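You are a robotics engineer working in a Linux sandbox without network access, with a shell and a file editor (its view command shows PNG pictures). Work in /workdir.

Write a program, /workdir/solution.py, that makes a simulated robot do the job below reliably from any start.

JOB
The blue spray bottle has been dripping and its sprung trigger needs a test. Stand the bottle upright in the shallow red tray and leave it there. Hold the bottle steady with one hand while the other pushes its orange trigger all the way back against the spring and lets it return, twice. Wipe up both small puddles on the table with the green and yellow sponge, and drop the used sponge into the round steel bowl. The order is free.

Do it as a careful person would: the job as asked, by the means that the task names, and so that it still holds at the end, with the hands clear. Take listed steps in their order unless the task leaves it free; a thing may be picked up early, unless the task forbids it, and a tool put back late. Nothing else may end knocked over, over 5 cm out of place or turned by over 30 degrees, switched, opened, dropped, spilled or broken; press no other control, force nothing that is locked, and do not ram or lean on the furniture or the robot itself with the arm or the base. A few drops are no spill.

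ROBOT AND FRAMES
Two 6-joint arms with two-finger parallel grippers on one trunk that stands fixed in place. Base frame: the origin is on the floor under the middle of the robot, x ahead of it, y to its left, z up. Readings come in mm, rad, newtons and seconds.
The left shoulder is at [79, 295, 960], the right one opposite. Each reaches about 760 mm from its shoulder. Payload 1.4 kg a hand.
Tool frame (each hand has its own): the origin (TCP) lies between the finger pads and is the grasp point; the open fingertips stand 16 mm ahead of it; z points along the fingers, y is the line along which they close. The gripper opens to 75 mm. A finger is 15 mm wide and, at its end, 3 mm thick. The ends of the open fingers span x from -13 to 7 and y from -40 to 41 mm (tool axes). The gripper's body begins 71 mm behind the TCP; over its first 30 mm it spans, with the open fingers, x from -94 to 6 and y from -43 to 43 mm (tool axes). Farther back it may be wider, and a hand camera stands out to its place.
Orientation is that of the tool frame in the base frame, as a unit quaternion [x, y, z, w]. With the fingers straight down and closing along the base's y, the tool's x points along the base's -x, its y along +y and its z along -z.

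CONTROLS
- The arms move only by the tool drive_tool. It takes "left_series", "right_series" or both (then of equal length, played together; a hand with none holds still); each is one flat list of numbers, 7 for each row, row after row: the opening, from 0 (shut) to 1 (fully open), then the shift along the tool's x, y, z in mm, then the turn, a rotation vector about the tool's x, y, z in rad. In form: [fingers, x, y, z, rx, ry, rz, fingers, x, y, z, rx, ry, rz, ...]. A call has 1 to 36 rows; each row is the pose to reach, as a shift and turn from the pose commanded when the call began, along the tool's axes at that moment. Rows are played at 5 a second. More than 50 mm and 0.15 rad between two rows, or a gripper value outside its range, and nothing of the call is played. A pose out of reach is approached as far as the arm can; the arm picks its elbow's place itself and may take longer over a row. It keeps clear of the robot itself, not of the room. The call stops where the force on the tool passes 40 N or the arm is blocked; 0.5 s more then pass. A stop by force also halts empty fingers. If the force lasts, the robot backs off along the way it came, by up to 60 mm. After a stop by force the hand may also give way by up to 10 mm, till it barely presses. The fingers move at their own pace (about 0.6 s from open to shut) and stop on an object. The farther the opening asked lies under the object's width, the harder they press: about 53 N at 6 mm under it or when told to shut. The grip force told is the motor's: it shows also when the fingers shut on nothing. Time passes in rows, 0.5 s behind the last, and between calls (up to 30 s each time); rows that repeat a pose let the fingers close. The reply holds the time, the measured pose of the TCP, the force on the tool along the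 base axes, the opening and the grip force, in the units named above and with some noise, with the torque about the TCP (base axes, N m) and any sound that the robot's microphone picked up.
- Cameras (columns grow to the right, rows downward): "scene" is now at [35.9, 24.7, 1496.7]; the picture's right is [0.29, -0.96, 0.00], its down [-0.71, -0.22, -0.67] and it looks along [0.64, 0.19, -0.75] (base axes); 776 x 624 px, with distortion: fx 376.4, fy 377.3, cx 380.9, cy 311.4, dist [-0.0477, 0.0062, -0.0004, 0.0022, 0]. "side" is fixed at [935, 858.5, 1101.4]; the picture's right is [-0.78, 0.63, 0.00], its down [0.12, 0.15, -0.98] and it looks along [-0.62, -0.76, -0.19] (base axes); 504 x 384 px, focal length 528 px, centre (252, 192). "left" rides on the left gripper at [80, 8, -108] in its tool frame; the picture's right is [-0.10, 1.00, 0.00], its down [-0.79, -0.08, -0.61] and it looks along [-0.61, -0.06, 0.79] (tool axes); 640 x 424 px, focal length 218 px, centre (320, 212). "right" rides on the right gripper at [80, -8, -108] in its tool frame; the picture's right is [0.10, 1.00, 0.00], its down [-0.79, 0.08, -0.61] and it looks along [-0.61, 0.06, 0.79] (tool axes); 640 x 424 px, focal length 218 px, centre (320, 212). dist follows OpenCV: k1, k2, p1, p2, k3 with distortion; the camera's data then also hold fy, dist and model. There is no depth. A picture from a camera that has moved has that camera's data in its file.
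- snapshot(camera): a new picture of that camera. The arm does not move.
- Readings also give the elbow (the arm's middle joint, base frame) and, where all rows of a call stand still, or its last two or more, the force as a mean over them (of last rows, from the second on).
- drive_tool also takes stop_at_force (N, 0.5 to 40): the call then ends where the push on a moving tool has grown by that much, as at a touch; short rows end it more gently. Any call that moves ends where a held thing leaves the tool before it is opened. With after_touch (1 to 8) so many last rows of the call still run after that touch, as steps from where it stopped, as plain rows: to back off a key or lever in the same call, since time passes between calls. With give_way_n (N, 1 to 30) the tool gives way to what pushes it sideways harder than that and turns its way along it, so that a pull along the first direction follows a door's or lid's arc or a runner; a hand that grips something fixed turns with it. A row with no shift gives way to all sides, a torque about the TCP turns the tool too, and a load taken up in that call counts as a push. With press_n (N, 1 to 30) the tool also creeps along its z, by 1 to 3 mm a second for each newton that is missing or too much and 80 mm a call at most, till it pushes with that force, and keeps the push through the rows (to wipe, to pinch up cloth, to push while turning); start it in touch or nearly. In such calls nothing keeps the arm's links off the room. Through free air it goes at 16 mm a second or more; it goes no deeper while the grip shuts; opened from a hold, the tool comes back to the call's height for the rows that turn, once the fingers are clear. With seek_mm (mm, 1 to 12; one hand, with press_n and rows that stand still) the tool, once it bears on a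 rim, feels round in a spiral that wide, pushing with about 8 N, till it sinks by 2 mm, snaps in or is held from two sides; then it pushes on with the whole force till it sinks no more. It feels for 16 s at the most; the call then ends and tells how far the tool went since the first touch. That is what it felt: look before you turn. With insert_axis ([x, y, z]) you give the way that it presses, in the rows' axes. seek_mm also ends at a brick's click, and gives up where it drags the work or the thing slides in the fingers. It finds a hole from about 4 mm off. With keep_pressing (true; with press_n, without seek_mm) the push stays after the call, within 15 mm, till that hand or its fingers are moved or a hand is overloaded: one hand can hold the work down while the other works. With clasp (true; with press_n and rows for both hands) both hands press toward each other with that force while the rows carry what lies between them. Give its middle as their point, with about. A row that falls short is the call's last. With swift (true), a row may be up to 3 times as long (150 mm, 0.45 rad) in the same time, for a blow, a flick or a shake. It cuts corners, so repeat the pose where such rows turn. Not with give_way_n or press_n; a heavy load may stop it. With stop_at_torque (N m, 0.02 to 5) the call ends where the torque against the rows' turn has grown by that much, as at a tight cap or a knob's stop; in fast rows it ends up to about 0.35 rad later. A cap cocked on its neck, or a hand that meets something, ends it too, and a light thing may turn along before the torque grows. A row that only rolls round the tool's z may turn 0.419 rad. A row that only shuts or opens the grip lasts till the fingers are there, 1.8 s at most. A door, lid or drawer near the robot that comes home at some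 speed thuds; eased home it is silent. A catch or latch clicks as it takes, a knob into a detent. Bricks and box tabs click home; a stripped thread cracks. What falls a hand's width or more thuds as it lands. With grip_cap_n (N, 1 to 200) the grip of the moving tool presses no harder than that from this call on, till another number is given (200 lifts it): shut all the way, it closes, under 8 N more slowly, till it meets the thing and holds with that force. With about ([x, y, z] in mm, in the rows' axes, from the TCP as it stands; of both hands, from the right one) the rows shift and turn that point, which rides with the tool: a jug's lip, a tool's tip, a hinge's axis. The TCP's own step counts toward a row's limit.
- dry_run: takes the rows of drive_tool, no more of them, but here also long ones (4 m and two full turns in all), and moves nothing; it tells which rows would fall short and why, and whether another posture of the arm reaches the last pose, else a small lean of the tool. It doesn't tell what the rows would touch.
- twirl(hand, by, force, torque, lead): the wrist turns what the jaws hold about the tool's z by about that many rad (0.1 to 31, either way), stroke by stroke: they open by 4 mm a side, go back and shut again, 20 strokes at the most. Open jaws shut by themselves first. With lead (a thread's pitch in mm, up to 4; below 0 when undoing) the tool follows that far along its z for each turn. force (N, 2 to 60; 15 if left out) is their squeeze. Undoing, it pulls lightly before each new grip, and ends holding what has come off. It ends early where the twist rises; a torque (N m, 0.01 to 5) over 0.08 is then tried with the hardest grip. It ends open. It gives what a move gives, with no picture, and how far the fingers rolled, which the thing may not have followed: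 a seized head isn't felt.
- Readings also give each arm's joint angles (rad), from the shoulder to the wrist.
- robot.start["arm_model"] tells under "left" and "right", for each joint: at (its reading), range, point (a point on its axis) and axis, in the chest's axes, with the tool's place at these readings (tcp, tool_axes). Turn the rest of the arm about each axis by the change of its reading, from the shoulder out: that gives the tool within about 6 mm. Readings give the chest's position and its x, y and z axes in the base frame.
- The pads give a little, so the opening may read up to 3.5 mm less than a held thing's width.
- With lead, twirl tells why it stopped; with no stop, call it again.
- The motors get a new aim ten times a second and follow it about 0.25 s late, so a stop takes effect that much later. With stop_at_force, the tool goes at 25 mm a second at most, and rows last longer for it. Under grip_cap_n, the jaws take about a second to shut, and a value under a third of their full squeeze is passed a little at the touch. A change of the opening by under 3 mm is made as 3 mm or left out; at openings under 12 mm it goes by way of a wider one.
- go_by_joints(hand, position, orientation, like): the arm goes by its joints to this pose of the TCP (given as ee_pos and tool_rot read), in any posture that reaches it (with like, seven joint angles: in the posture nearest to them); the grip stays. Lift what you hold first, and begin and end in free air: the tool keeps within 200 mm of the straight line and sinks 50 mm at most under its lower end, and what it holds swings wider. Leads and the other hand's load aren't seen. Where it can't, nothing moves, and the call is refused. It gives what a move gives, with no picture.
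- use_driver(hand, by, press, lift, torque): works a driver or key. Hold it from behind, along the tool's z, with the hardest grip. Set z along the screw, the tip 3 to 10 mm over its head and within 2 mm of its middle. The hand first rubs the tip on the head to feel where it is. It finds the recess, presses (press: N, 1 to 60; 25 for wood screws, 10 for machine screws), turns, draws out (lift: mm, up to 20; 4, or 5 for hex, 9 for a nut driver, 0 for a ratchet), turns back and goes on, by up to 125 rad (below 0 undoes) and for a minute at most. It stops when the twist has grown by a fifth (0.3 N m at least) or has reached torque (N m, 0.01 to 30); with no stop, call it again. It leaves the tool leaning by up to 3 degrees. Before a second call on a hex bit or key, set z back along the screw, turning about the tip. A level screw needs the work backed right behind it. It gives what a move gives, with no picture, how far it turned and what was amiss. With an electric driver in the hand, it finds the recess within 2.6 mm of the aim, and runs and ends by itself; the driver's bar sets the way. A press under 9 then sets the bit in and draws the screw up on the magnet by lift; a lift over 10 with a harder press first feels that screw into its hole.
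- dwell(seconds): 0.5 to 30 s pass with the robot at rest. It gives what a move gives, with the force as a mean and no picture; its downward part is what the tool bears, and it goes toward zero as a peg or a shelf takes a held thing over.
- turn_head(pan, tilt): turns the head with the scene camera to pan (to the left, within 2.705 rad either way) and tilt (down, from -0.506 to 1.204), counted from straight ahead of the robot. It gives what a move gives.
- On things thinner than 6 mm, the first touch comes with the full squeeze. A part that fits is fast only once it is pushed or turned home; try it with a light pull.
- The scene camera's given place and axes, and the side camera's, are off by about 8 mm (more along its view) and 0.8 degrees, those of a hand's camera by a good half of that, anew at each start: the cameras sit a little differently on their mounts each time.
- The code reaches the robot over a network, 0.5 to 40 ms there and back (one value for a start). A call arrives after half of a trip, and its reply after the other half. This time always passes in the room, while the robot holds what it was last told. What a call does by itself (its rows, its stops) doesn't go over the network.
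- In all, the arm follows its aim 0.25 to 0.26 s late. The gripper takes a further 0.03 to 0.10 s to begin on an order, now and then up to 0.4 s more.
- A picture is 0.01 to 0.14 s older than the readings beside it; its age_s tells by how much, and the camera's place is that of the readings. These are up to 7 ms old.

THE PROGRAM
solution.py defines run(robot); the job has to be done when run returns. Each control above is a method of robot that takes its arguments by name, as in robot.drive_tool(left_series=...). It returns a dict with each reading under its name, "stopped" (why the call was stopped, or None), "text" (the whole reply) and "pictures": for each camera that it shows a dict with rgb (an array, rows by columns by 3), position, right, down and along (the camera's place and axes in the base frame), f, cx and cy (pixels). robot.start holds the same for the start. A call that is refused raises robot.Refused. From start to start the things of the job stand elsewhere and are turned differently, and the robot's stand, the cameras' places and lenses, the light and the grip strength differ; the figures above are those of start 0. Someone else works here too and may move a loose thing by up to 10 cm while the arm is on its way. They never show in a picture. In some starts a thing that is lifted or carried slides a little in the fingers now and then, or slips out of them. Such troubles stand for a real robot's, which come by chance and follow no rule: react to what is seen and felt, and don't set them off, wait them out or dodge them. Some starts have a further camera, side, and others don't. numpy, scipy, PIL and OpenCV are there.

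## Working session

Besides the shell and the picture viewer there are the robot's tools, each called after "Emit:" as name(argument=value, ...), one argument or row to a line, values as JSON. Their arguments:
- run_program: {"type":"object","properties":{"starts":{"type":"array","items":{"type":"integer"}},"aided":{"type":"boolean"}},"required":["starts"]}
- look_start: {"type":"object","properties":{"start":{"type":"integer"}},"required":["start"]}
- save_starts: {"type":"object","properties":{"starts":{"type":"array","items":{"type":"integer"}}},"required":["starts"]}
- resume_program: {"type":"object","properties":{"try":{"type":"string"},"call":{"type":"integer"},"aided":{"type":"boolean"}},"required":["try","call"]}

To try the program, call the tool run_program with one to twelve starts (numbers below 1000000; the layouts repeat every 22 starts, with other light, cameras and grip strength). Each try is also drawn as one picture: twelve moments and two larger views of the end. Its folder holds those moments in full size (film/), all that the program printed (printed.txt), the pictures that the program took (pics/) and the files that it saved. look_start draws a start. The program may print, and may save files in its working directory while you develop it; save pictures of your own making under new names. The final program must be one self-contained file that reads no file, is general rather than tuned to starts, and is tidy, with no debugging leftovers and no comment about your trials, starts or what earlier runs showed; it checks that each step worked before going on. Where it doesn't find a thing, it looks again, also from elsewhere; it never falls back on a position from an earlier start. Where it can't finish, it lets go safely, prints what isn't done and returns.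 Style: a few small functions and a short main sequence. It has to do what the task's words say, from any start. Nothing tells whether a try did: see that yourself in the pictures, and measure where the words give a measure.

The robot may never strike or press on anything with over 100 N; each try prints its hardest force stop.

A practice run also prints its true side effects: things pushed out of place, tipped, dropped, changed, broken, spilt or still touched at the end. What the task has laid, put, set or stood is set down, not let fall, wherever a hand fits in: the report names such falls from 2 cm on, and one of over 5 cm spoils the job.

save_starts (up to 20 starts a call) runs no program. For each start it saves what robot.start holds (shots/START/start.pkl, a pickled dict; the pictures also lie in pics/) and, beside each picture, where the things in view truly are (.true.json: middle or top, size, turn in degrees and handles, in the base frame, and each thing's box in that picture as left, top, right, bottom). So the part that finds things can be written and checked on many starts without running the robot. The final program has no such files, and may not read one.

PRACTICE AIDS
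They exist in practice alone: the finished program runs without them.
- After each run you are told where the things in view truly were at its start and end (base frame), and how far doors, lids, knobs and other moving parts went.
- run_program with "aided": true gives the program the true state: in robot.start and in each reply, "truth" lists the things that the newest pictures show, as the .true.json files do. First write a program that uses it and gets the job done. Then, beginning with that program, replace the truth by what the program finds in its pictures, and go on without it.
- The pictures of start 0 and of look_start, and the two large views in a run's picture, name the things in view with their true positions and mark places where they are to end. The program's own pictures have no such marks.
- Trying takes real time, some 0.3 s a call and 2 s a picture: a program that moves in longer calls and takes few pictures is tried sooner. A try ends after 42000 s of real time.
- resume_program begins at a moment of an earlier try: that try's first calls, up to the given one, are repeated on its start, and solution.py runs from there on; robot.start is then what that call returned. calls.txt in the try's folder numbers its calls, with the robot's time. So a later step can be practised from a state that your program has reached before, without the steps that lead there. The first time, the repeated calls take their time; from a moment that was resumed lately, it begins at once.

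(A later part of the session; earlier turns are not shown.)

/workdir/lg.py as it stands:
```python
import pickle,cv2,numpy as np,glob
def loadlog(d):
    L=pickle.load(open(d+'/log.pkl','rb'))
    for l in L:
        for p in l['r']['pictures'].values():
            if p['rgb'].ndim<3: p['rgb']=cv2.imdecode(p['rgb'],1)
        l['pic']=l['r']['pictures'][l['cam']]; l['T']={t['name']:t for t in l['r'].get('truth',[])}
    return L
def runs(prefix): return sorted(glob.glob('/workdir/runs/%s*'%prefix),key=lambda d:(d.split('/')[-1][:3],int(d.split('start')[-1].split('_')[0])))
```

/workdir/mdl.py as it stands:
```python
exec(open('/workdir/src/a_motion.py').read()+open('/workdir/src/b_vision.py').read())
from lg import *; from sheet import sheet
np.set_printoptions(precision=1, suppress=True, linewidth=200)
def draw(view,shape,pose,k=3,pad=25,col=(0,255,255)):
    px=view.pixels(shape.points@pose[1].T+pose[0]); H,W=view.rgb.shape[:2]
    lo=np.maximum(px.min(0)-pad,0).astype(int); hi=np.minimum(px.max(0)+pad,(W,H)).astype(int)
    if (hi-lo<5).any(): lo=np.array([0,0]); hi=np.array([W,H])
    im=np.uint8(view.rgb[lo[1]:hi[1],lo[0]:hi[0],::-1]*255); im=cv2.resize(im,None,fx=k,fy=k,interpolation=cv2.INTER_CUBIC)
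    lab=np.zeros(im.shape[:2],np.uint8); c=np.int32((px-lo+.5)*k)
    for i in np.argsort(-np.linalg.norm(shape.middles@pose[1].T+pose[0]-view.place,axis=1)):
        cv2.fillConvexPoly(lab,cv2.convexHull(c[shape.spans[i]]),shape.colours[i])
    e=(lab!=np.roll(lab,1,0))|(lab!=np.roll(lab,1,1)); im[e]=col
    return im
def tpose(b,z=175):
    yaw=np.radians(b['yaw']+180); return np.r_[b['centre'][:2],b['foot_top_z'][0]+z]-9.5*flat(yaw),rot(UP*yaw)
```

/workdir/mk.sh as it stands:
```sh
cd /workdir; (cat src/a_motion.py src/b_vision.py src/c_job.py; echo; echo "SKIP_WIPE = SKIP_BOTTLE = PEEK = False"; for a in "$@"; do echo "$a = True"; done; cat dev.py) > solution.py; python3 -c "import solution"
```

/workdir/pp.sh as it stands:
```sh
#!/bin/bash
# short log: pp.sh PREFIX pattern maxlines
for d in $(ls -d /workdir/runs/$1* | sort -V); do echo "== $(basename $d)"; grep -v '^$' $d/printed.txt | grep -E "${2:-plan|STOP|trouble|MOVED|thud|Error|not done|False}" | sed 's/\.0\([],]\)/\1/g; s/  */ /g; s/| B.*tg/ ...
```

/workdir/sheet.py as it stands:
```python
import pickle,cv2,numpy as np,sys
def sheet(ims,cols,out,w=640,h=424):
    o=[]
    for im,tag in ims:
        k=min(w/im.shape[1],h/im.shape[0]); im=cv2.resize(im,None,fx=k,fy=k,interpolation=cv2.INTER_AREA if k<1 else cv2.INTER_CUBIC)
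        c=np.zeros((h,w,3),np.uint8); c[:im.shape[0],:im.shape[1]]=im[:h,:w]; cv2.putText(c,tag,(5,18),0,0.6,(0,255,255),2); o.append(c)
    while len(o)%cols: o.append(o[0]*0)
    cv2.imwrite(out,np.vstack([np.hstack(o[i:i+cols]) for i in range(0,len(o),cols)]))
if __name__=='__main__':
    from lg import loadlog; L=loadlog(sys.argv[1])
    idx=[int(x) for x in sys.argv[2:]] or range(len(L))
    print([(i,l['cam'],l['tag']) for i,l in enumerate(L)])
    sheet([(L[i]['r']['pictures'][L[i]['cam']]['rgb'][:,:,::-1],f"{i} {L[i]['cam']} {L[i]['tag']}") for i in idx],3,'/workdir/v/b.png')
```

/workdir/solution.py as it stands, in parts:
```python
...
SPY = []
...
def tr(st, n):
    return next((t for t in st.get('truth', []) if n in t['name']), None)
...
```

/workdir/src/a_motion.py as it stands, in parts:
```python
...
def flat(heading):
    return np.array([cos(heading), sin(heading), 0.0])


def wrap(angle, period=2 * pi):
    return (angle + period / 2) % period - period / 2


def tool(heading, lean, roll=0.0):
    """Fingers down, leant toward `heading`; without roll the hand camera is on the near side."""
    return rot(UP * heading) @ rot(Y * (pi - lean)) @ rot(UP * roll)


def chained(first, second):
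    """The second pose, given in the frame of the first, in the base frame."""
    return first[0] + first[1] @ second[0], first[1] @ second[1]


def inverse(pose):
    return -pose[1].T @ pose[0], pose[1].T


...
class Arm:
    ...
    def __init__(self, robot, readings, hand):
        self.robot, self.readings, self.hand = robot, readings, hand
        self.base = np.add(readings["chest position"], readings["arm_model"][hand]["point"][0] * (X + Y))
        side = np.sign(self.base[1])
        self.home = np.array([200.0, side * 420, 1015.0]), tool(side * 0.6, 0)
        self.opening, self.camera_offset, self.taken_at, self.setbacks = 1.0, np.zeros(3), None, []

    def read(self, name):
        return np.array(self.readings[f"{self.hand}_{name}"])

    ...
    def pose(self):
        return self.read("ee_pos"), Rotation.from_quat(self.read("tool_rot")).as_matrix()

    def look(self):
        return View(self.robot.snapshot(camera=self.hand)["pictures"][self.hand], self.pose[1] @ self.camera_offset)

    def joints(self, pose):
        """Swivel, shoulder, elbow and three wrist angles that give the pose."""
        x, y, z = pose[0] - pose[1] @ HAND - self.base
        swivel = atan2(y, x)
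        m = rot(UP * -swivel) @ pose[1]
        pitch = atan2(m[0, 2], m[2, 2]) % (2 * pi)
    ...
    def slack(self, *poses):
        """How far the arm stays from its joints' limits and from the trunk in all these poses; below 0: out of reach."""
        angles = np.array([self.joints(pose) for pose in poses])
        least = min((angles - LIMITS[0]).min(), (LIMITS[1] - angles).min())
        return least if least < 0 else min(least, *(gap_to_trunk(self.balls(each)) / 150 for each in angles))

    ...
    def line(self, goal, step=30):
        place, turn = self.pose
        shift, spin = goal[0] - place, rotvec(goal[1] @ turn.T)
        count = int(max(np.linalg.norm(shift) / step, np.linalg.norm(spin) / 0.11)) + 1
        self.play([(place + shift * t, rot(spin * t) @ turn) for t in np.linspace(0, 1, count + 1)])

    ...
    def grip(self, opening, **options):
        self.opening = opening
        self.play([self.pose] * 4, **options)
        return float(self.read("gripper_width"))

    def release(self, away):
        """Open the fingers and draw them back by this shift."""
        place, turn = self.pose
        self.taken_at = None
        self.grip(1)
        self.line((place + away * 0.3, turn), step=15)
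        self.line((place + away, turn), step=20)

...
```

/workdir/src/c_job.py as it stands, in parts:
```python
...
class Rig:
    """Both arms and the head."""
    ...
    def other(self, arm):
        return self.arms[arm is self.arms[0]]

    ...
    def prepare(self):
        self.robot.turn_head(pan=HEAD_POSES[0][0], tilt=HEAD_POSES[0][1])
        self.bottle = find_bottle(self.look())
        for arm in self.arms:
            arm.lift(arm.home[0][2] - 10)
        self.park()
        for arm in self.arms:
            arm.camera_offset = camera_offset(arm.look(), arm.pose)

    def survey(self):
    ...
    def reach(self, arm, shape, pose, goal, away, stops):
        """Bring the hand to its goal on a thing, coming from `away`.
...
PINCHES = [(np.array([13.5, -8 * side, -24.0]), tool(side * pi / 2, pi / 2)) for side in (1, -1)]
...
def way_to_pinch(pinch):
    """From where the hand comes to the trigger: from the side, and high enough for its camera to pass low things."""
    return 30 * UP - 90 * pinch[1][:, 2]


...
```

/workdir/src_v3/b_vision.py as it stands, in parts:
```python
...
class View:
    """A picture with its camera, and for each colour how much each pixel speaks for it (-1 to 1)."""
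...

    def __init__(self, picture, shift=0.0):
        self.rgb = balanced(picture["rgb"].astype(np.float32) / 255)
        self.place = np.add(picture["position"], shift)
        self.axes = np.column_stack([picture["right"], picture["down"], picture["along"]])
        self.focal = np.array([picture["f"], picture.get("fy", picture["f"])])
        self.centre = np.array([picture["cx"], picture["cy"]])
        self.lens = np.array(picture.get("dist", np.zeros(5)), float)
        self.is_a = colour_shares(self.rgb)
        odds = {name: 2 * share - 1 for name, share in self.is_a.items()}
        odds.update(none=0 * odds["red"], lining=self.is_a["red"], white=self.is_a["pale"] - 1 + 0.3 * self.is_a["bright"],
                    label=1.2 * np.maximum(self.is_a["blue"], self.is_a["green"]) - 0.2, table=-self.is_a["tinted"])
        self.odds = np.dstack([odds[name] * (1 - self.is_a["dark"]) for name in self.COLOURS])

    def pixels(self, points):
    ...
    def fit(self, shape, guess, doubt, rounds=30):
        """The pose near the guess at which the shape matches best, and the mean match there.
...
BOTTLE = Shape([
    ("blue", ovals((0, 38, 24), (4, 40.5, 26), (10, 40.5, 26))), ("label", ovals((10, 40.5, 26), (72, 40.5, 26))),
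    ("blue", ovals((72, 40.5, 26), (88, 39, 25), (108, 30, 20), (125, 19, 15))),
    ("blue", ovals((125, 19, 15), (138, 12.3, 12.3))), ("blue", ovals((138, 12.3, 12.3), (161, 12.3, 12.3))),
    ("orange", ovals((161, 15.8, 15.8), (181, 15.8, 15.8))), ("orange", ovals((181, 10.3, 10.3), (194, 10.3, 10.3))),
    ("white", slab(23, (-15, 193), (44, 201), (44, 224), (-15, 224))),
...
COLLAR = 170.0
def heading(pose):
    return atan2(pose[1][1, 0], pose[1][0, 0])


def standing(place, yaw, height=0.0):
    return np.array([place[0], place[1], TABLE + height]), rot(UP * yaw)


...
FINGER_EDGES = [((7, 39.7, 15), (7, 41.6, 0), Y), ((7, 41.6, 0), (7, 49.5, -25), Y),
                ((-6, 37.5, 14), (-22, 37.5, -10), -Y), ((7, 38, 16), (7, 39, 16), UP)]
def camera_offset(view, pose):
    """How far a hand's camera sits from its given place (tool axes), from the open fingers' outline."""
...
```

```bash
cd /workdir; ./pp.sh 019 "plan|STOP|trouble|MOVED|thud|Error|not done|False|take|left \[a" 8; ./pp.sh 019_start18 "plan|trouble|bottle|down" 50
```

```text
== 019_start4
c7 p4 t7 take 27 0.35 7.0
c61 p10 t81 plan right hold 7 twist 0 to [ 361.8 -260.5 930 ] 180 spot then 1.08 191 
 MOVED c135 t159 spray bottle [ 374 -258 874] [ 378 -250 873] tilt 0 yaw -1.0 hand at 82
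c139 p26 t164 plan right hold 7 twist 0 to [421.9 -53.6 934 ] -117 tray None 0.0 173 
== 019_start13
c7 p4 t7 take 349 0.35 7.0
c59 p10 t78 plan right hold 9 twist 0 to [432 120 930] 180 spot None 1.01 317 
c111 p26 t130 plan left hold 9 twist 0 to [ 494.9 -173.8 934 ] 123 tray first 0.13 119 
== 019_start17
c7 p4 t6 take 23 0.55 11.0
c58 p10 t76 plan right hold 7 twist 0 to [ 462.9 -100.9 934 ] -140 tray then 0.4 281 
 MOVED c75 t93 spray bottle [ 538 -362 906] [ 556 -354 875] tilt 4 yaw 32.0 hand at 133
 STOP 77 stopped in row 1 (right hand): the held thing left the tool; the commanded pose is now the measured one
trouble: stopped in row 1 (right hand): the held thing left the tool; the commanded pose is now the measured one
c82 p15 t100 plan right hold 8 twist 0 to [ 462.9 -100.9 934 ] -140 tray then 0.4 263 
== 019_start18
c7 p4 t6 take 267 0.35 7.0
c55 p10 t76 plan right hold 3 twist 4 to [376 114 930] 0 spot None 2.14 317 
c105 p25 t128 plan left hold 4 twist 0 to [ 452.4 -197.1 934 ] -73 tray first 0.23 101 
c134 p30 t162 pinch 30.0 31.9 False tg -0.0
c135 p30 t163 pinch 29.8 53.2 False tg -0.0
c151 p33 t180 pinch 29.4 32.6 False tg -0.0
c152 p33 t181 pinch 29.4 52.9 False tg -0.0
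c168 p36 t198 pinch 30.0 32.9 False tg -0.0
== 019_start19
c7 p4 t6 take 44 0.75 193.8
 MOVED c54 t76 sponge [525 348 801] [527 342 783] tilt None yaw None hand at 17
c59 p10 t81 plan right hold 8 twist 2 to [ 565 -192.5 934 ] -151 tray then 0.48 281 
== 019_start201
c7 p4 t5 take 268 0.35 7.0
 MOVED c49 t68 sponge [444 447 789] [442 447 781] tilt None yaw None hand at 19
c54 p10 t72 plan right hold 7 twist 1 to [ 430.4 -261.1 930 ] 180 spot then 1.85 191 
c129 p26 t150 plan right hold 7 twist 0 to [431.1 -64.7 934 ] 158 tray None 0.26 191 
== 019_start205
c7 p4 t6 take 2 0.55 17.7
 MOVED c49 t67 sponge [478 315 794] [481 316 780] tilt None yaw None hand at 20
c54 p10 t71 plan right hold 3 twist 1 to [ 481.4 -153.5 934 ] 86 tray then 1.03 245 
== 019_start210
c7 p4 t6 take -10 0.35 7.0
c53 p10 t71 plan right hold 3 twist 3 to [521.2 -96.2 934 ] 77 tray then 0.77 263 
== 019_start227
c7 p4 t6 take 5 0.55 12.3
 MOVED c52 t71 sponge [476 322 794] [478 323 781] tilt None yaw None hand at 17
c57 p10 t75 plan right hold 3 twist 1 to [ 483.6 -136.1 934 ] 88 tray then 1.14 245 
== 019_start236
c7 p4 t6 take 0 0.35 7.0
c58 p10 t76 plan right hold 7 twist 0 to [ 490 -212 930] 180 spot then 1.0 191 
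c135 p25 t158 plan right hold 7 twist 0 to [414.5 -45.6 934 ] -104 tray None 0.0 191 
== 019_start251
c7 p4 t6 take -1 0.35 15.1
 MOVED c52 t74 sponge [444 382 794] [446 382 781] tilt None yaw None hand at 20
c57 p10 t78 plan right hold 8 twist 0 to [394.9 -88.4 934 ] -165 tray first 0.04 299 
== 019_start264
c7 p4 t5 take 12 0.45 9.0
 MOVED c53 t70 sponge [533 463 794] [535 462 781] tilt None yaw None hand at 17
c58 p10 t75 plan right hold 3 twist 0 to [542.5 -56.9 934 ] 69 tray first 0.06 173 
== 019_start18
c55 p10 t76 bottle [ 395.3 -366.1 930 ] 78 tray [ 452.4 -197.1 760 ] 107 
c55 p10 t76 plan right hold 3 twist 4 to [376 114 930] 0 spot None 2.14 317 
c100 p24 t120 down [49.5 47.9 33.5 17 6.5 5.2 4.8 4 ] [-0.2 -0.2 4 ] 
c105 p25 t128 bottle [375.7 82.6 930 ] -2 tray [ 452.4 -197.1 760 ] 107 
c105 p25 t128 plan left hold 4 twist 0 to [ 452.4 -197.1 934 ] -73 tray first 0.23 101 
trouble: the trigger did not go all the way back
c204 p39 t232 down [0.6 0.5 0.5 0.1] [1.5 2.3 0.1] 
c210 p40 t244 bottle [386.6 93.3 930 ] 0 tray [ 452.4 -197.1 760 ] 107 
c210 p40 t244 plan left hold 4 twist 0 to [ 452.4 -197.1 934 ] -73 tray first 1.09 101 
trouble: the trigger did not go all the way back
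c306 p54 t345 down [0.9 0.9 0.3 0 ] [1.9 2.3 0 ] 
c312 p55 t357 bottle [396.9 103.7 930 ] 3 tray [ 452.4 -197.1 760 ] 107 
c312 p55 t357 plan left hold 4 twist 4 to [ 452.4 -197.1 934 ] -73 tray first 1.13 101 
trouble: stopped in row 1 (right hand): the held thing left the tool; the commanded pose is now the measured one
c406 p69 t457 down [1 1.1 0.4 0.2] [4.2 2.1 0.2] 
c412 p70 t469 bottle [412.5 109.9 930 ] -17 tray [ 452.4 -197.1 760 ] 107 
c412 p70 t469 plan left hold 4 twist 3 to [ 452.4 -197.1 934 ] -73 tray first 0.85 101 
trouble: the trigger did not go all the way back
c504 p84 t570 down [ 0.8 0.4 0.4 -0.2] [ 2.2 -0.1 -0.2] 
c510 p85 t583 bottle [424.7 116.5 930 ] 3 tray [ 452.4 -197.1 760 ] 107 
c510 p85 t583 plan left hold 4 twist 4 to [ 452.4 -197.1 934 ] -73 tray first 0.9 119 
trouble: stopped in row 1 (right hand): the held thing left the tool; the commanded pose is now the measured one
c552 p90 t628 down [ 0.3 -0.2 -0.7 -1.1] [ 3.3 -0.9 -1.1] 
c558 p91 t641 bottle [431 119.3 930 ] -17 tray [ 452.4 -197.1 760 ] 107 
c558 p91 t641 plan left hold 4 twist 0 to [ 452.4 -197.1 934 ] -73 tray first 1.17 137 
trouble: stopped in row 3 (right hand): the held thing left the tool; the commanded pose is now the measured one
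c608 p99 t699 down [ 0.7 0.3 0.2 -0.4] [ 3.2 0 -0.4] 
c614 p100 t711 bottle [440.9 124.5 930 ] -15 tray [ 452.4 -197.1 760 ] 107 
c614 p100 t711 plan left hold 4 twist 3 to [ 452.4 -197.1 934 ] -73 tray first 0.92 137 
trouble: the trigger did not go all the way back
c710 p114 t814 down [1.2 0.7 0.5 0 ] [1.2 1.9 0 ] 
c716 p115 t827 bottle [449.6 132.6 930 ] 5 tray [ 452.4 -197.1 760 ] 107 
c716 p115 t827 plan left hold 3 twist 0 to [449.6 132.6 930 ] -80 spot then 1.07 137 
c754 p125 t861 down [51.5 48.7 40.6 28.4 19.2 10.6 3 0.7 0.6 0.4] [ 0.5 -1.8 0.4] 
trouble: the trigger did not go all the way back
c841 p137 t950 down [ 0.7 0 -0.7 -0.9] [ 2.3 -2.8 -0.9] 
c847 p138 t963 bottle [460.5 106.4 930 ] -82 tray [ 452.4 -197.1 760 ] 107 
c847 p138 t963 plan left hold 4 twist 0 to [ 452.4 -197.1 934 ] -73 tray first 1.03 155 
trouble: the trigger did not go all the way back
c944 p152 t1067 down [ 0.5 0.1 -0.2 -0.6] [ 0.1 -1.3 -0.6] 
c950 p153 t1080 bottle [457.5 97.6 930 ] -79 tray [ 452.4 -197.1 760 ] 107 
c950 p153 t1080 plan left hold 3 twist 0 to [356 178 930] 0 spot then 1.09 137 
c989 p162 t1116 down [44.9 38.7 32.6 25.8 16.5 8.4 3.3 2.8 2.5 2.1] [ 5.1 -1.7 2.1] 
trouble: the trigger did not go all the way back
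c1076 p174 t1204 down [1 0.5 0.2 0.1] [ 3.8 -0.7 0.1] 
c1082 p175 t1216 bottle [371.3 175.8 930 ] -2 tray [ 452.4 -197.1 760 ] 107 
c1082 p175 t1216 plan left hold 2 twist 0 to [532 128 930] -20 spot then 1.0 209 
c1119 p184 t1248 down [52.4 47.7 35.7 18 8 5.5 4.8 4.6] [0.9 0.3 4.6] 
trouble: stopped in row 1 (right hand): the held thing left the tool; the commanded pose is now the measured one
c1160 p190 t1291 down [0.7 0.4 0.3 0 ] [ 8.9 -0.3 0 ] 
```

```bash
cd /workdir && grep -v '^$' runs/019_start18/printed.txt | sed 's/\.0\([],]\)/\1/g; s/  */ /g' | sed -n 9,48p | cut -c1-150; python3 sheet.py runs/019_start18 24 27 28 29 30 32 >/dev/null
```

```text
c49 p8 t70 left []
c54 p9 t76 wet [] bowl [440. 374. 760.]
c55 p10 t76 bottle [ 395.3 -366.1 930. ] 78 tray [ 452.4 -197.1 760. ] 107 | B [407, -364, 872] -103.0 tilt 0 z 760.0
c55 p10 t76 plan right hold 3 twist 4 to [376. 114. 930.] 0 spot None 2.14 317 | B [407, -364, 872] -103.0 tilt 0 z 760.0
c57 p11 t84 reach right [10.7 -9.9 3.5] [-2.7 -3.6 1. ] 0.66 | B [407, -364, 872] -103.0 tilt 0 z 760.0
c60 p12 t87 reach right [1.7 1.2 0.1] [ 0.3 -0.8 0.6] 0.64 | B [407, -364, 872] -103.0 tilt 0 z 760.0
c66 p12 t92 reached [-0.4 -0.6 0.5] | B [407, -364, 872] -103.0 tilt 0 z 760.0
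c68 p13 t94 held [-0.9 -0.6 1.8] [ 0.5 -4.3 -0. ] | B [409, -363, 873] -122.0 tilt 1 z 760.0
c73 p14 t97 carry [-0.6 -0.2 1. ] [ 0.1 -1.3 -0.2] 42 | B [408, -361, 914] -122.0 tilt 1 z 801.0
c74 p15 t97 carry [-1.1 0.4 1.6] [ 0.2 -1.8 -0.1] 42 | B [407, -361, 915] -122.0 tilt 1 z 802.0
c76 p16 t99 carry [-1.8 -0.1 1.6] [ 0.1 -2. -0. ] 50 | B [404, -311, 922] -130.0 tilt 1 z 809.0
c78 p17 t101 carry [-2.9 -0. 2. ] [-0.2 -2.1 -0.1] 41 | B [397, -263, 912] -135.0 tilt 1 z 798.0
c80 p18 t103 carry [-3.7 -0.1 2.8] [-0.3 -2.3 -0.2] 40 | B [396, -215, 910] -142.0 tilt 2 z 796.0
c82 p19 t104 carry [-4. -0.3 3.2] [-0.5 -2.4 -0.1] 40 | B [394, -169, 911] -148.0 tilt 4 z 796.0
c84 p20 t106 carry [-2.7 0.2 2.6] [-0.3 -2.4 -0. ] 43 | B [400, -116, 913] -154.0 tilt 4 z 799.0
c87 p21 t109 carry [-2.3 0. 2. ] [-0.1 -2.2 -0.1] 47 | B [397, -60, 917] -161.0 tilt 4 z 803.0
c89 p22 t111 carry [-1.9 0. 1.9] [-0.1 -2.1 -0.1] 44 | B [395, -9, 914] -168.0 tilt 4 z 800.0
c91 p23 t112 carry [-0.4 -0.1 1.2] [-0.1 -1.8 -0. ] 48 | B [395, 44, 919] -174.0 tilt 5 z 803.0
c100 p24 t120 down [49.5 47.9 33.5 17. 6.5 5.2 4.8 4. ] [-0.2 -0.2 4. ] | B [386, 94, 874] 180.0 tilt 4 z 759.0 T [460, -197]
c105 p25 t128 bottle [375.7 82.6 930. ] -2 tray [ 452.4 -197.1 760. ] 107 | B [388, 87, 872] -180.0 tilt 0 z 760.0
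c105 p25 t128 plan left hold 4 twist 0 to [ 452.4 -197.1 934. ] -73 tray first 0.23 101 | B [388, 87, 872] -180.0 tilt 0 z 760.0
c107 p26 t134 reach left [17.6 5.3 0.1] [ 0.6 -3.5 2.3] 0.64 | B [388, 87, 872] -180.0 tilt 0 z 760.0
c109 p27 t136 reach left [-5.4 1. 2. ] [ 0.2 -1.5 0.5] 0.61 | B [388, 87, 872] -180.0 tilt 0 z 760.0
c113 p27 t140 reached [ 0.6 -1.1 0.7] | B [388, 87, 872] -180.0 tilt 0 z 760.0
c116 p28 t146 reach right [1.4 5.1 2.9] [-0. -5.1 0.2] 0.76 | B [388, 87, 872] -180.0 tilt 0 z 760.0
c121 p29 t150 reach right [ 1.7 -3.6 0.5] [0.4 0.1 0.5] 0.76 | B [388, 87, 872] -180.0 tilt 0 z 760.0
c128 p30 t155 reach right [-1.1 0.1 -0.9] [ 0.4 -0.1 0.2] 0.67 | B [388, 87, 872] -180.0 tilt 0 z 760.0
c133 p30 t160 reached [-1.8 -0.2 0. ] | B [388, 87, 872] -180.0 tilt 0 z 760.0
c134 p30 t162 pinch 30.0 31.9 False | B [390, 89, 873] -179.0 tilt 0 z 760.0 tg -0.0
c135 p30 t163 pinch 29.8 53.2 False | B [390, 89, 873] -179.0 tilt 0 z 760.0 tg -0.0
c140 p31 t168 reach right [7.4 5.9 3.5] [ 0.5 -5.4 -0.3] 0.76 | B [391, 90, 873] -179.0 tilt 0 z 760.0
c143 p32 t171 reach right [-2.7 -0.4 -0.9] [0.2 0.3 1.2] 0.73 | B [391, 90, 873] -179.0 tilt 0 z 760.0
c147 p33 t174 reach right [-0.6 0.5 0.3] [ 0.1 -0.2 0.1] 0.65 | B [391, 90, 873] -179.0 tilt 0 z 760.0
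c150 p33 t177 reached [ 0.2 -0.6 -0.5] | B [391, 90, 873] -179.0 tilt 0 z 760.0
c151 p33 t180 pinch 29.4 32.6 False | B [393, 92, 873] -178.0 tilt 1 z 760.0 tg -0.0
c152 p33 t181 pinch 29.4 52.9 False | B [393, 92, 873] -178.0 tilt 1 z 760.0 tg -0.0
c157 p34 t186 reach right [10.3 10.5 4.5] [ 0.6 -5.8 -0.2] 0.74 | B [395, 95, 873] -177.0 tilt 1 z 760.0
c160 p35 t188 reach right [-2.6 -0.1 -1.7] [-0. 0.1 1.1] 0.76 | B [395, 95, 873] -177.0 tilt 1 z 760.0
c164 p36 t192 reach right [-0.6 -0.5 0.3] [ 0.2 -0.2 1. ] 0.65 | B [395, 95, 873] -178.0 tilt 1 z 760.0
c167 p36 t195 reached [-0.7 0.1 -0.1] | B [395, 95, 873] -178.0 tilt 1 z 760.0
```

View /workdir/v/b.png

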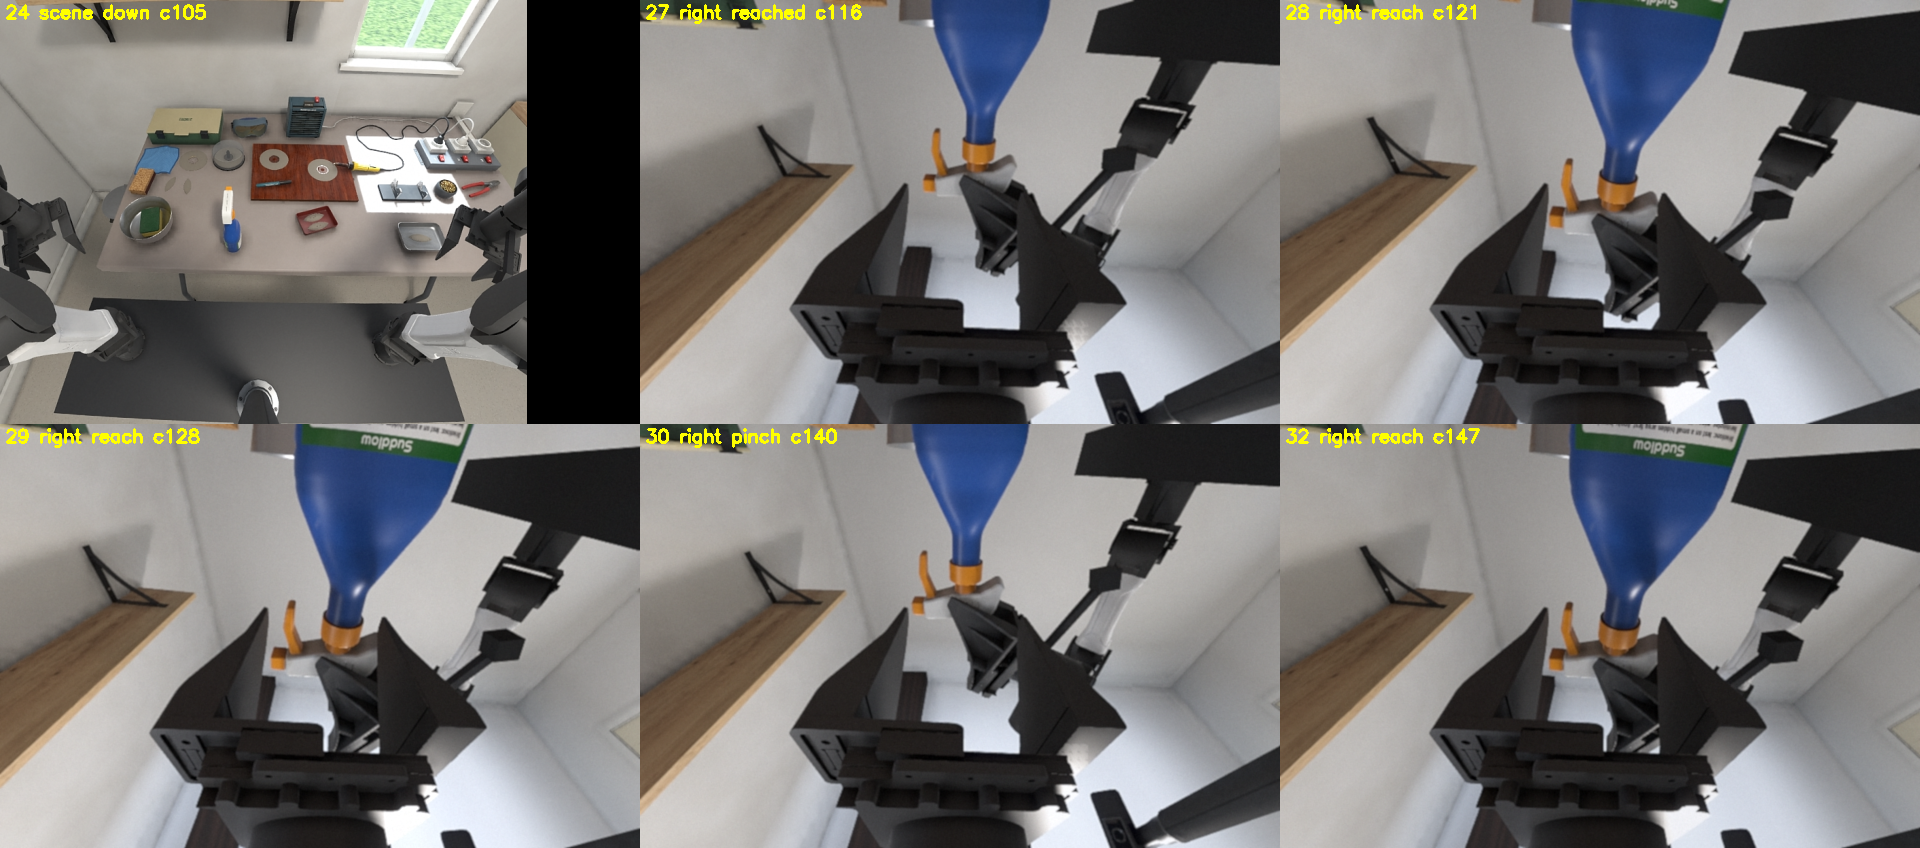

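```bash
cd /workdir && cat t15.py | head -40; cat > t35.py <<'EOF'
from mdl import *
import sys
def hp(l,h): return np.array(l['st'][h+'_ee_pos']),Rotation.from_quat(l['st'][h+'_tool_rot']).as_matrix()
for d in runs('019'):
    L=loadlog(d); o=[]
    for i,h in ((1,'left'),(2,'right')):
        p=hp(L[i],h); o.append(camera_offset(View(L[i]['pic']),p))
    print(d[-9:],*o)
L=loadlog('runs/019_start18'); ims=[]
off=camera_offset(View(L[2]['pic']),hp(L[2],'right'))
for i in (2,29):
    p=hp(L[i],'right'); v=View(L[i]['pic'],p[1]@off); print(i,camera_offset(View(L[i]['pic']),p))
    im=cv2.resize(np.uint8(255*np.clip(v.rgb,0,1)[100:330,100:520,::-1]**0.6),None,fx=4,fy=4,interpolation=cv2.INTER_CUBIC)
    def P(pts): return np.int32((v.pixels(pts)-(100,100)+.5)*4)
    for a,b,_ in FINGER_EDGES:
        for s in (1,-1):
            q=P((np.array([a,b])*(1,s,1))@p[1].T+p[0]); cv2.line(im,q[0],q[1],(0,0,255),1)
    if i==29:
        b,q=v.fit(BOTTLE,standing((385,87),0,170),np.array([18,18,8,.05,.05,.08])); b,q=v.fit(BOTTLE,b,np.array([6,6,5,.025,.025,.04]))
        print(chained(inverse(b),p)[0],q)
        for sp in BOTTLE.spans: cv2.polylines(im,[cv2.convexHull(P(BOTTLE.points[sp]@b[1].T+b[0]))],True,(0,255,255),1)
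    ims.append(im)
cv2.imwrite('v/b.png',cv2.resize(np.vstack(ims),None,fx=.75,fy=.75,interpolation=cv2.INTER_AREA))
EOF
python3 t35.py
```

```text
import sys,numpy as np
from lg import *
from solution import *
from mdl import tpose
np.set_printoptions(precision=1,suppress=True)
for d in runs(sys.argv[1]):
    L=loadlog(d)
    def pose(l,h): return np.array(l['st'][h+'_ee_pos']),Rotation.from_quat(l['st'][h+'_tool_rot']).as_matrix()
    off={l['cam']:camera_offset(View(l['pic']),pose(l,l['cam'])) for l in L[:2]}
    for i,l in enumerate(L):
        if l['cam']=='left' and l['tag'].startswith(('reached','pinch')) and i>5:
            P=pose(l,'left')
            g=chained(P,inverse(PINCHES[1]))
            v=View(l['pic'],P[1]@off['left'])
            best=max([v.fit(BOTTLE,chained(P,inverse(p)),np.array([8,8,8,.04,.04,.05])) for p in PINCHES],key=lambda x:x[1])
            if best[1]<0.5: continue
            rel=chained(inverse(best[0]),P)
            print(d[-10:],i,l['tag'],round(best[1],2),rel[0]+170*UP,'z-axis',rel[1][:,2]*57.3,'y',rel[1][:,1]*57.3,'w',l['st']['left_gripper_width'])
19_start4 [2.9 1.4 3.7] [-6.6 -0.5 10.7]
9_start13 [-1.9 -1.9  6.4] [ 2.8  1.  -5.1]
9_start17 [-4.3  1.5  3.8] [ 4.6 -1.3 -5.3]
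9_start18 [-1.  -1.6 11.8] [ 1.7 -3.2 -1.6]
9_start19 [3.4 0.5 3.8] [ 4.8 -4.  -1.7]
_start201 [-5.6  0.4  4.1] [0.1 5.2 7.5]
_start205 [2.4 0.3 5.5] [-4.1  0.6  3. ]
_start210 [0.3 6.2 2.9] [ 4.8 -2.6  3.3]
_start227 [5.  1.3 3. ] [-7.3 -0.3  4.9]
_start236 [ 4.9 -0.1  6.4] [ 8.8 -2.4 -2.9]
_start251 [-0.6  4.4  1.8] [-1.5  3.1 -2.1]
_start264 [-5.9 -4.   3.4] [-0.7  5.7  1.3]
2 [ 1.7 -3.2 -1.6]
29 [ 1.7 -2.7  2.2]
[ 14.3 -32.6 -13.7] 0.673848145804658
```

View /workdir/v/b.png

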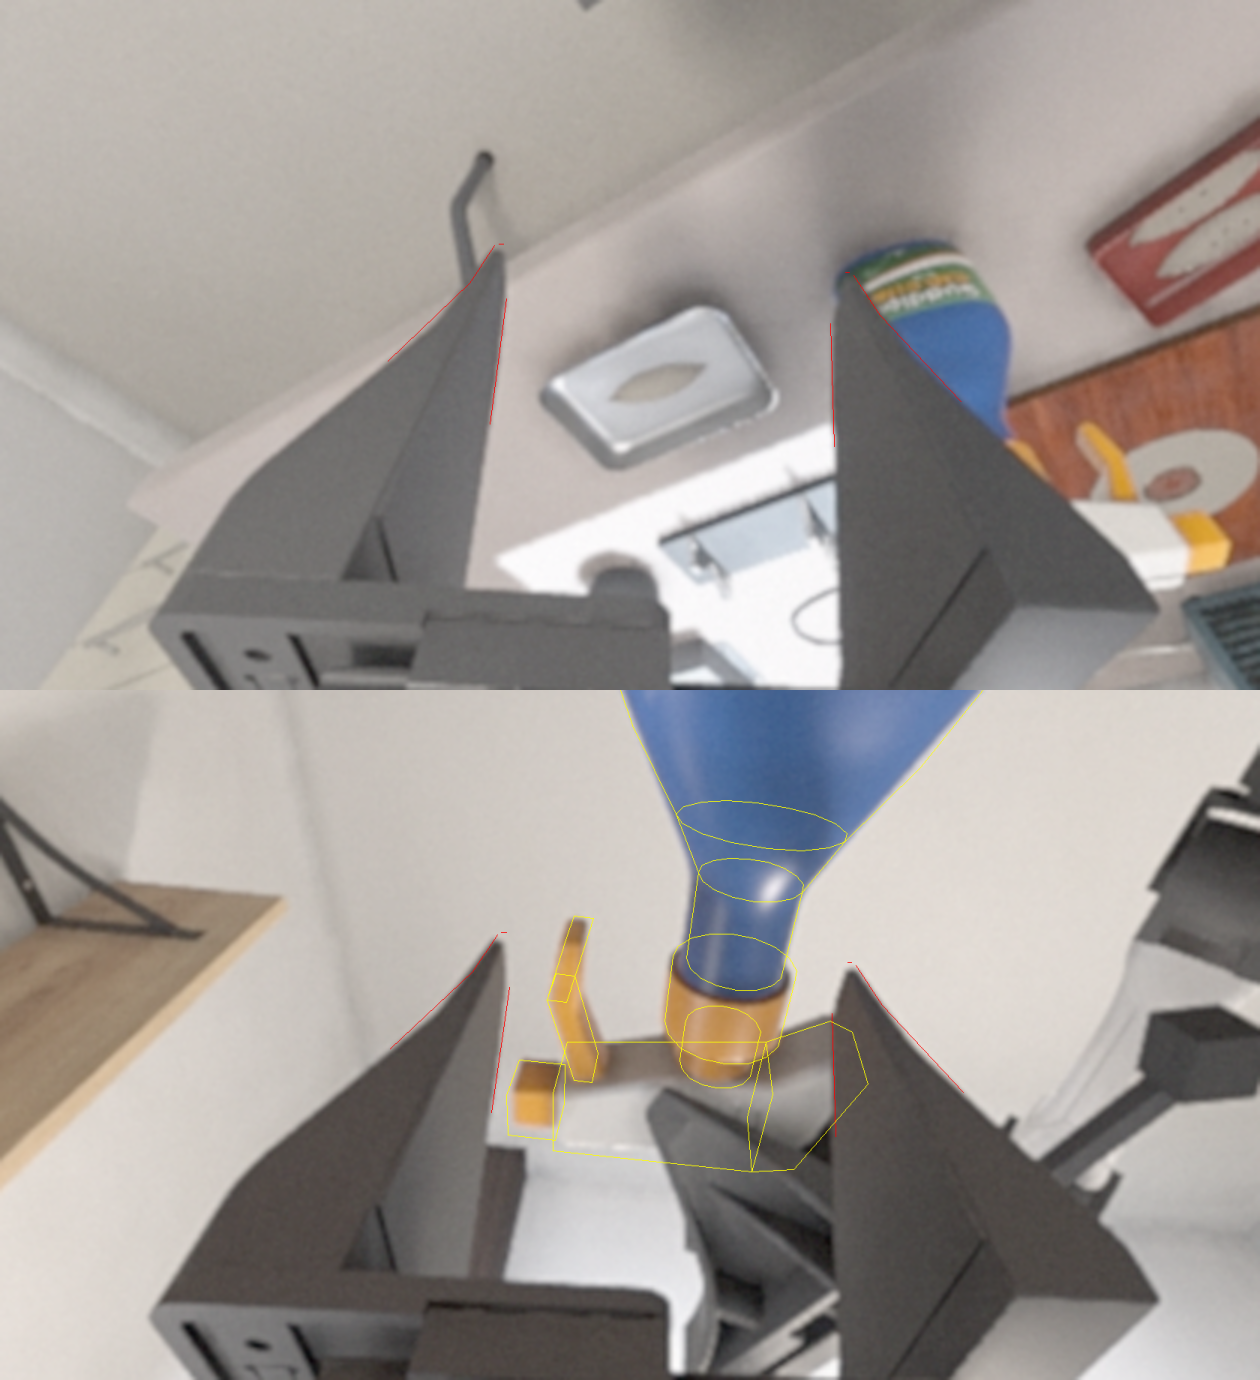

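```bash
cd /workdir && cat > t36.py <<'EOF'
from mdl import *
from multiprocessing import Pool
def hp(l,h): return np.array(l['st'][h+'_ee_pos']),Rotation.from_quat(l['st'][h+'_tool_rot']).as_matrix()
def one(d):
    L=loadlog(d); out=[]
    for h in ('left','right'):
        ls=[l for l in L if l['cam']==h and l['st'][h+'_gripper_width']>74][:9]
        o=np.array([camera_offset(View(l['pic']),hp(l,h)) for l in ls])
        v=View(ls[0]['pic']); v.rgb=np.mean([View(l['pic']).rgb for l in ls],axis=0)
        out.append(f"{d[-9:]} {h[0]} home {o[0]} n {len(o)} median {np.median(o,0)} sd {o.std(0)} meanpic {camera_offset(v,hp(ls[0],h))} z {o[:,2]}")
    return '\n'.join(out)
if __name__=='__main__':
    with Pool(2) as p: print('\n'.join(p.map(one,runs('019'))))
EOF
OMP_NUM_THREADS=1 python3 t36.py
```

```text
19_start4 l home [2.9 1.4 3.7] n 9 median [4.1 0.9 2.8] sd [0.6 0.2 0.7] meanpic [3.3 1.5 3.4] z [3.7 4.2 3.4 2.8 2.  2.4 3.5 2.6 2.5]
19_start4 r home [-6.6 -0.5 10.7] n 5 median [-6.4 -0.8 10.9] sd [0.1 0.2 0.2] meanpic [-6.5 -0.6 10.5] z [10.7 11.1 11.1 10.7 10.9]
9_start13 l home [-1.9 -1.9  6.4] n 5 median [-1.5 -1.9  6.1] sd [0.8 0.2 0.6] meanpic [-1.4 -1.9  6. ] z [6.4 6.2 6.1 5.  5.1]
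9_start13 r home [ 2.8  1.  -5.1] n 9 median [ 3.   1.  -5.3] sd [0.4 0.2 0.5] meanpic [ 3.3  0.9 -5.2] z [-5.1 -4.6 -4.5 -5.6 -5.6 -6.  -5.1 -5.5 -5.3]
9_start17 l home [-4.3  1.5  3.8] n 9 median [-3.1  1.5  3.1] sd [0.5 0.1 0.7] meanpic [-4.1  1.6  3.8] z [3.8 3.8 4.1 2.5 3.5 3.1 1.9 2.7 3. ]
9_start17 r home [ 4.6 -1.3 -5.3] n 5 median [ 4.7 -1.2 -4.8] sd [0.3 0.2 0.9] meanpic [ 4.6 -1.3 -5.1] z [-5.3 -6.4 -3.6 -4.8 -4.7]
9_start18 l home [-1.  -1.6 11.8] n 9 median [ 0.  -1.8 11.2] sd [0.5 0.2 0.3] meanpic [-0.7 -1.7 11.7] z [11.8 11.5 11.7 11.1 11.  10.9 11.2 11.2 11. ]
9_start18 r home [ 1.7 -3.2 -1.6] n 9 median [ 1.  -2.8  3. ] sd [1.1 0.5 2.4] meanpic [ 1.3 -3.1  2.4] z [-1.6  3.8  3.4  8.3  3.   2.2  3.   3.2  2.1]
9_start19 l home [3.4 0.5 3.8] n 9 median [4.1 0.3 2.7] sd [0.3 0.3 0.7] meanpic [3.5 0.6 4.4] z [3.8 3.8 3.7 2.3 2.4 2.5 2.1 2.7 2.9]
9_start19 r home [ 4.8 -4.  -1.7] n 3 median [ 5.3 -4.1 -1.3] sd [0.3 0.2 0.4] meanpic [ 4.8 -4.  -1.4] z [-1.7 -0.7 -1.3]
_start201 l home [-5.6  0.4  4.1] n 9 median [-4.   0.2  3.3] sd [0.7 0.2 0.7] meanpic [-5.2  0.3  4.1] z [4.1 4.2 4.5 3.1 3.3 3.3 2.9 2.6 2.5]
_start201 r home [0.1 5.2 7.5] n 5 median [0.6 5.2 7.5] sd [0.3 0.3 0.3] meanpic [0.3 5.1 7.4] z [7.5 7.3 7.2 8.1 7.6]
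_start205 l home [2.4 0.3 5.5] n 9 median [3.6 0.4 4.6] sd [0.6 0.1 0.6] meanpic [2.4 0.3 5.6] z [5.5 5.4 5.3 3.7 4.6 4.3 5.4 4.3 4.3]
_start205 r home [-4.1  0.6  3. ] n 3 median [-3.3  0.7  2.4] sd [0.4 0.2 0.4] meanpic [-3.7  0.4  2.2] z [3.  2.4 2. ]
_start210 l home [0.3 6.2 2.9] n 9 median [1.2 6.3 2.3] sd [0.5 0.2 0.6] meanpic [0.3 6.1 3.4] z [2.9 2.7 3.3 2.1 2.8 2.2 1.9 2.3 1.3]
_start210 r home [ 4.8 -2.6  3.3] n 3 median [ 4.8 -2.8  3.6] sd [0.2 0.2 0.2] meanpic [ 4.8 -2.6  3.3] z [3.3 3.6 3.6]
_start227 l home [5.  1.3 3. ] n 9 median [6.2 1.3 3.1] sd [0.6 0.1 0.4] meanpic [5.2 1.3 3.4] z [3.  3.2 3.1 2.5 3.2 2.7 2.6 3.4 3.5]
_start227 r home [-7.3 -0.3  4.9] n 3 median [-7.1 -0.1  4.3] sd [0.1 0.1 0.7] meanpic [-7.2 -0.2  4.7] z [4.9 4.3 3.3]
_start236 l home [ 4.9 -0.1  6.4] n 9 median [ 5.8 -0.3  4.8] sd [0.4 0.2 0.9] meanpic [ 5.3 -0.   6.3] z [6.4 6.6 6.7 4.7 4.4 4.4 5.1 4.7 4.8]
_start236 r home [ 8.8 -2.4 -2.9] n 5 median [ 9.2 -2.  -2.9] sd [0.4 0.1 0.3] meanpic [ 9.  -2.6 -3.3] z [-2.9 -2.4 -2.9 -3.4 -3.2]
_start251 l home [-0.6  4.4  1.8] n 9 median [0.2 4.1 0.8] sd [0.5 0.2 0.6] meanpic [-0.5  4.4  1.8] z [ 1.8  1.4  1.7  0.7  0.6  0.9  0.8 -0.2  0.7]
_start251 r home [-1.5  3.1 -2.1] n 3 median [-1.5  3.1 -2.1] sd [0.1 0.1 0.1] meanpic [-1.5  3.1 -1.9] z [-2.1 -2.3 -2. ]
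_start264 l home [-5.9 -4.   3.4] n 9 median [-4.9 -4.4  2.8] sd [0.5 0.2 0.9] meanpic [-5.6 -4.   3.2] z [3.4 3.6 3.1 3.7 2.8 2.7 2.8 1.8 0.6]
_start264 r home [-0.7  5.7  1.3] n 3 median [-0.6  5.5  1.3] sd [0.1 0.2 0.1] meanpic [-0.6  5.7  1.1] z [1.3 1.4 1.3]
```

```bash
cd /workdir && python3 - <<'EOF'
s=open('src/a_motion.py').read()
def rep(a,b):
    global s
    assert s.count(a)==1,(a,s.count(a)); s=s.replace(a,b)
rep('''    def look(self):
        return View(self.robot.snapshot(camera=self.hand)["pictures"][self.hand], self.pose[1] @ self.camera_offset)
''','''    def look(self):
        """A view from the hand's camera, whose place is corrected by all sightings of the open fingers so far."""
        view = View(self.robot.snapshot(camera=self.hand)["pictures"][self.hand])
        if self.read("gripper_width") > 74:
            self.camera_offsets.append(camera_offset(view, self.pose))
        view.place += self.pose[1] @ np.median(self.camera_offsets or [np.zeros(3)], axis=0)
        return view
''')
rep("self.opening, self.camera_offset, self.taken_at, self.setbacks = 1.0, np.zeros(3), None, []","self.opening, self.taken_at, self.camera_offsets, self.setbacks = 1.0, None, [], []")
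open('src/a_motion.py','w').write(s)
s=open('src/c_job.py').read()
rep("            arm.camera_offset = camera_offset(arm.look(), arm.pose)\n","            arm.look()\n")
open('src/c_job.py','w').write(s)
s=open('src/b_vision.py').read()
rep("def __init__(self, picture, shift=0.0):","def __init__(self, picture):")
rep('self.place = np.add(picture["position"], shift)','self.place = np.array(picture["position"], float)')
open('src/b_vision.py','w').write(s)
EOF
grep -n "reached\|plan" runs/019_start251/printed.txt | cut -c1-150 | head -4
cat > exp_pinch.py <<'EOF'
_spy_run = _run
def _run(robot):
    st = robot.start
    st.setdefault('arm_model', {h: {'point': [np.array([60., s*300, 0])]} for h, s in (('left', 1), ('right', -1))})
    rig = Rig(robot); rd = rig.arms[0].readings
    holder = min(rig.arms, key=lambda a: a.read('gripper_width')); holder.opening = 0; arm = rig.other(holder)
    arm.look(); rig.look(); spy = SPY[0]
    def truth():
        b = tr(spy.st, 'spray bottle'); yaw = np.radians(b['yaw'] + 180)
        return standing(np.array(b['centre']) - 9.5 * flat(yaw), yaw, COLLAR)
    global note
    note = lambda *a: None
    for x, d, z in [(13.5,8,-24),(13.5,8,-28),(13.5,12,-24),(13.5,4,-24),(13.5,4,-20),(13.5,4,-16),(13.5,4,-12),(13.5,0,-20),(13.5,0,-16),(13.5,8,-20),(13.5,8,-16),(13.5,8,-12),(13.5,12,-16),(13.5,16,-16),(10,5,-19),(17,5,-19),(7,5,-19),(20,5,-19),(13.5,-4,-19)]:
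        rig.look(); b0 = rig.bottle = truth()
        side = max((1, -1), key=lambda s: arm.slack(chained(b0, PINCHES[s < 0])))
        pinch = np.array([x, -d * side, z]), tool(side * pi / 2, pi / 2); away = b0[1] @ way_to_pinch(pinch)
        try:
            rig.reach(arm, BOTTLE, b0, chained(b0, pinch), away, (0.5, 0.28, 0)); b1 = truth()
            w = arm.grip(0, grip_cap_n=40); c = 'click' in rd['text']; b2 = truth(); g = tr(spy.st, 'trigger')
            arm.release(away); b3 = truth()
            print((x, d, z), 'w', w, c, g and g['now'], *[(round(np.linalg.norm((b[0] - a[0])[:2]), 1), round(np.degrees(wrap(heading(b) - heading(a))))) for a, b in ((b0, b1), (b1, b2), (b2, b3))])
        except Trouble as e:
            print((x, d, z), e); arm.release(away)
EOF
bash mk.sh; cat exp_pinch.py >> solution.py; python3 -c "import solution"; sed -n 112,117p runs/019_start18/calls.txt
```

```text
5:c18 p6 t19 reached [-1.1 -0.1  0.1] | B [501.0, -222.0, 872.0] 71.0 tilt 0 z 760.0
13:c57 p10 t78 plan right hold 8 twist 0 to [394.9 -88.4 934. ] -165 tray first 0.04 299 | B [501.0, -222.0, 872.0] 71.0 tilt 0 z 760.0
16:c68 p12 t94 reached [-0.7  0.8 -1.3] | B [501.0, -222.0, 872.0] 71.0 tilt 0 z 760.0
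20:c80 p15 t109 reached [-0.6 -1.1  0.3] | B [503.0, -222.0, 873.0] 71.0 tilt 0 z 760.0
112 138.7 s drive_tool
113 139.5 s drive_tool
114 141.0 s drive_tool
115 145.6 s drive_tool
116 145.6 s snapshot
117 147.5 s drive_tool
```

Emit:
resume_program(
  try="019_start18",
  call=114,
  aided=true,
)

```text
start 18: the program ran to its end; ended at 484 s after 353 calls; force stops 0; side effects: spray is still touched; picture: runs/020_start18/film.png
truly, at the start (base frame, mm): spray bottle middle [407.0, -364.0, 872.0], turned -103.0 degrees; red scrap tray middle [460.0, -197.0, 771.0], turned 108.0 degrees; glass cleaner bottle trigger middle [413.0, -334.0, 940.0], turned to -0.0 degrees (shut 0.0, open 20.0); sponge middle [317.0, 162.0, 776.0]; rinse bowl middle [435.0, 378.0, 791.0], turned -118.0 degrees; steel dish middle [400.0, -550.0, 771.0], turned -90.0 degrees; pierced flasher leaf middle [401.0, -550.0, 765.0], turned -88.0 degrees; spoilt leaf middle [442.0, -203.0, 765.0], turned -59.0 degrees; marker pen middle [616.0, -44.0, 779.0], turned -169.0 degrees; rough flasher leaf middle [615.0, 284.0, 761.0], turned -70.0 degrees; iron stand middle [595.0, -555.0, 787.0], turned -90.0 degrees; spoilt leaf middle [476.0, -192.0, 765.0], turned 116.0 degrees
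truly, at the end (base frame, mm): spray bottle middle [400.0, 104.0, 874.0], turned -176.0 degrees; red scrap tray middle [460.0, -197.0, 771.0], turned 108.0 degrees; glass cleaner bottle trigger middle [427.0, 105.0, 944.0], turned to -0.0 degrees (shut 0.0, open 20.0); sponge middle [440.0, 375.0, 781.0]; rinse bowl middle [435.0, 378.0, 791.0], turned -118.0 degrees; marker pen middle [616.0, -44.0, 779.0], turned -169.0 degrees; spoilt leaf middle [476.0, -192.0, 765.0], turned 116.0 degrees; spoilt leaf middle [442.0, -203.0, 765.0], turned -59.0 degrees; marker cap middle [625.0, -96.0, 780.0], turned -169.0 degrees; rough flasher leaf middle [615.0, 284.0, 761.0], turned -70.0 degrees; teak board middle [700.0, -165.0, 766.0], turned -90.0 degrees; green disc middle [755.0, -55.0, 773.0], turned -78.0 degrees; spindle cover middle [765.0, 135.0, 788.0], turned -90.0 degrees; smooth flasher leaf middle [625.0, 356.0, 761.0], turned -98.0 degrees; spare disc middle [765.0, 135.0, 771.0], turned -16.0 degrees; spare disc middle [765.0, 135.0, 770.0], turned -53.0 degrees
truly, parts that move: glass cleaner bottle trigger turns from 0 (shut) to 20 (open) degrees: -0 at the start, -0 to 20 on the way, -0 at the end; left tackle box latch turns from 0 (shut) to 80 (open) degrees: -0 at the start, -0 to -0 on the way, -0 at the end
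```

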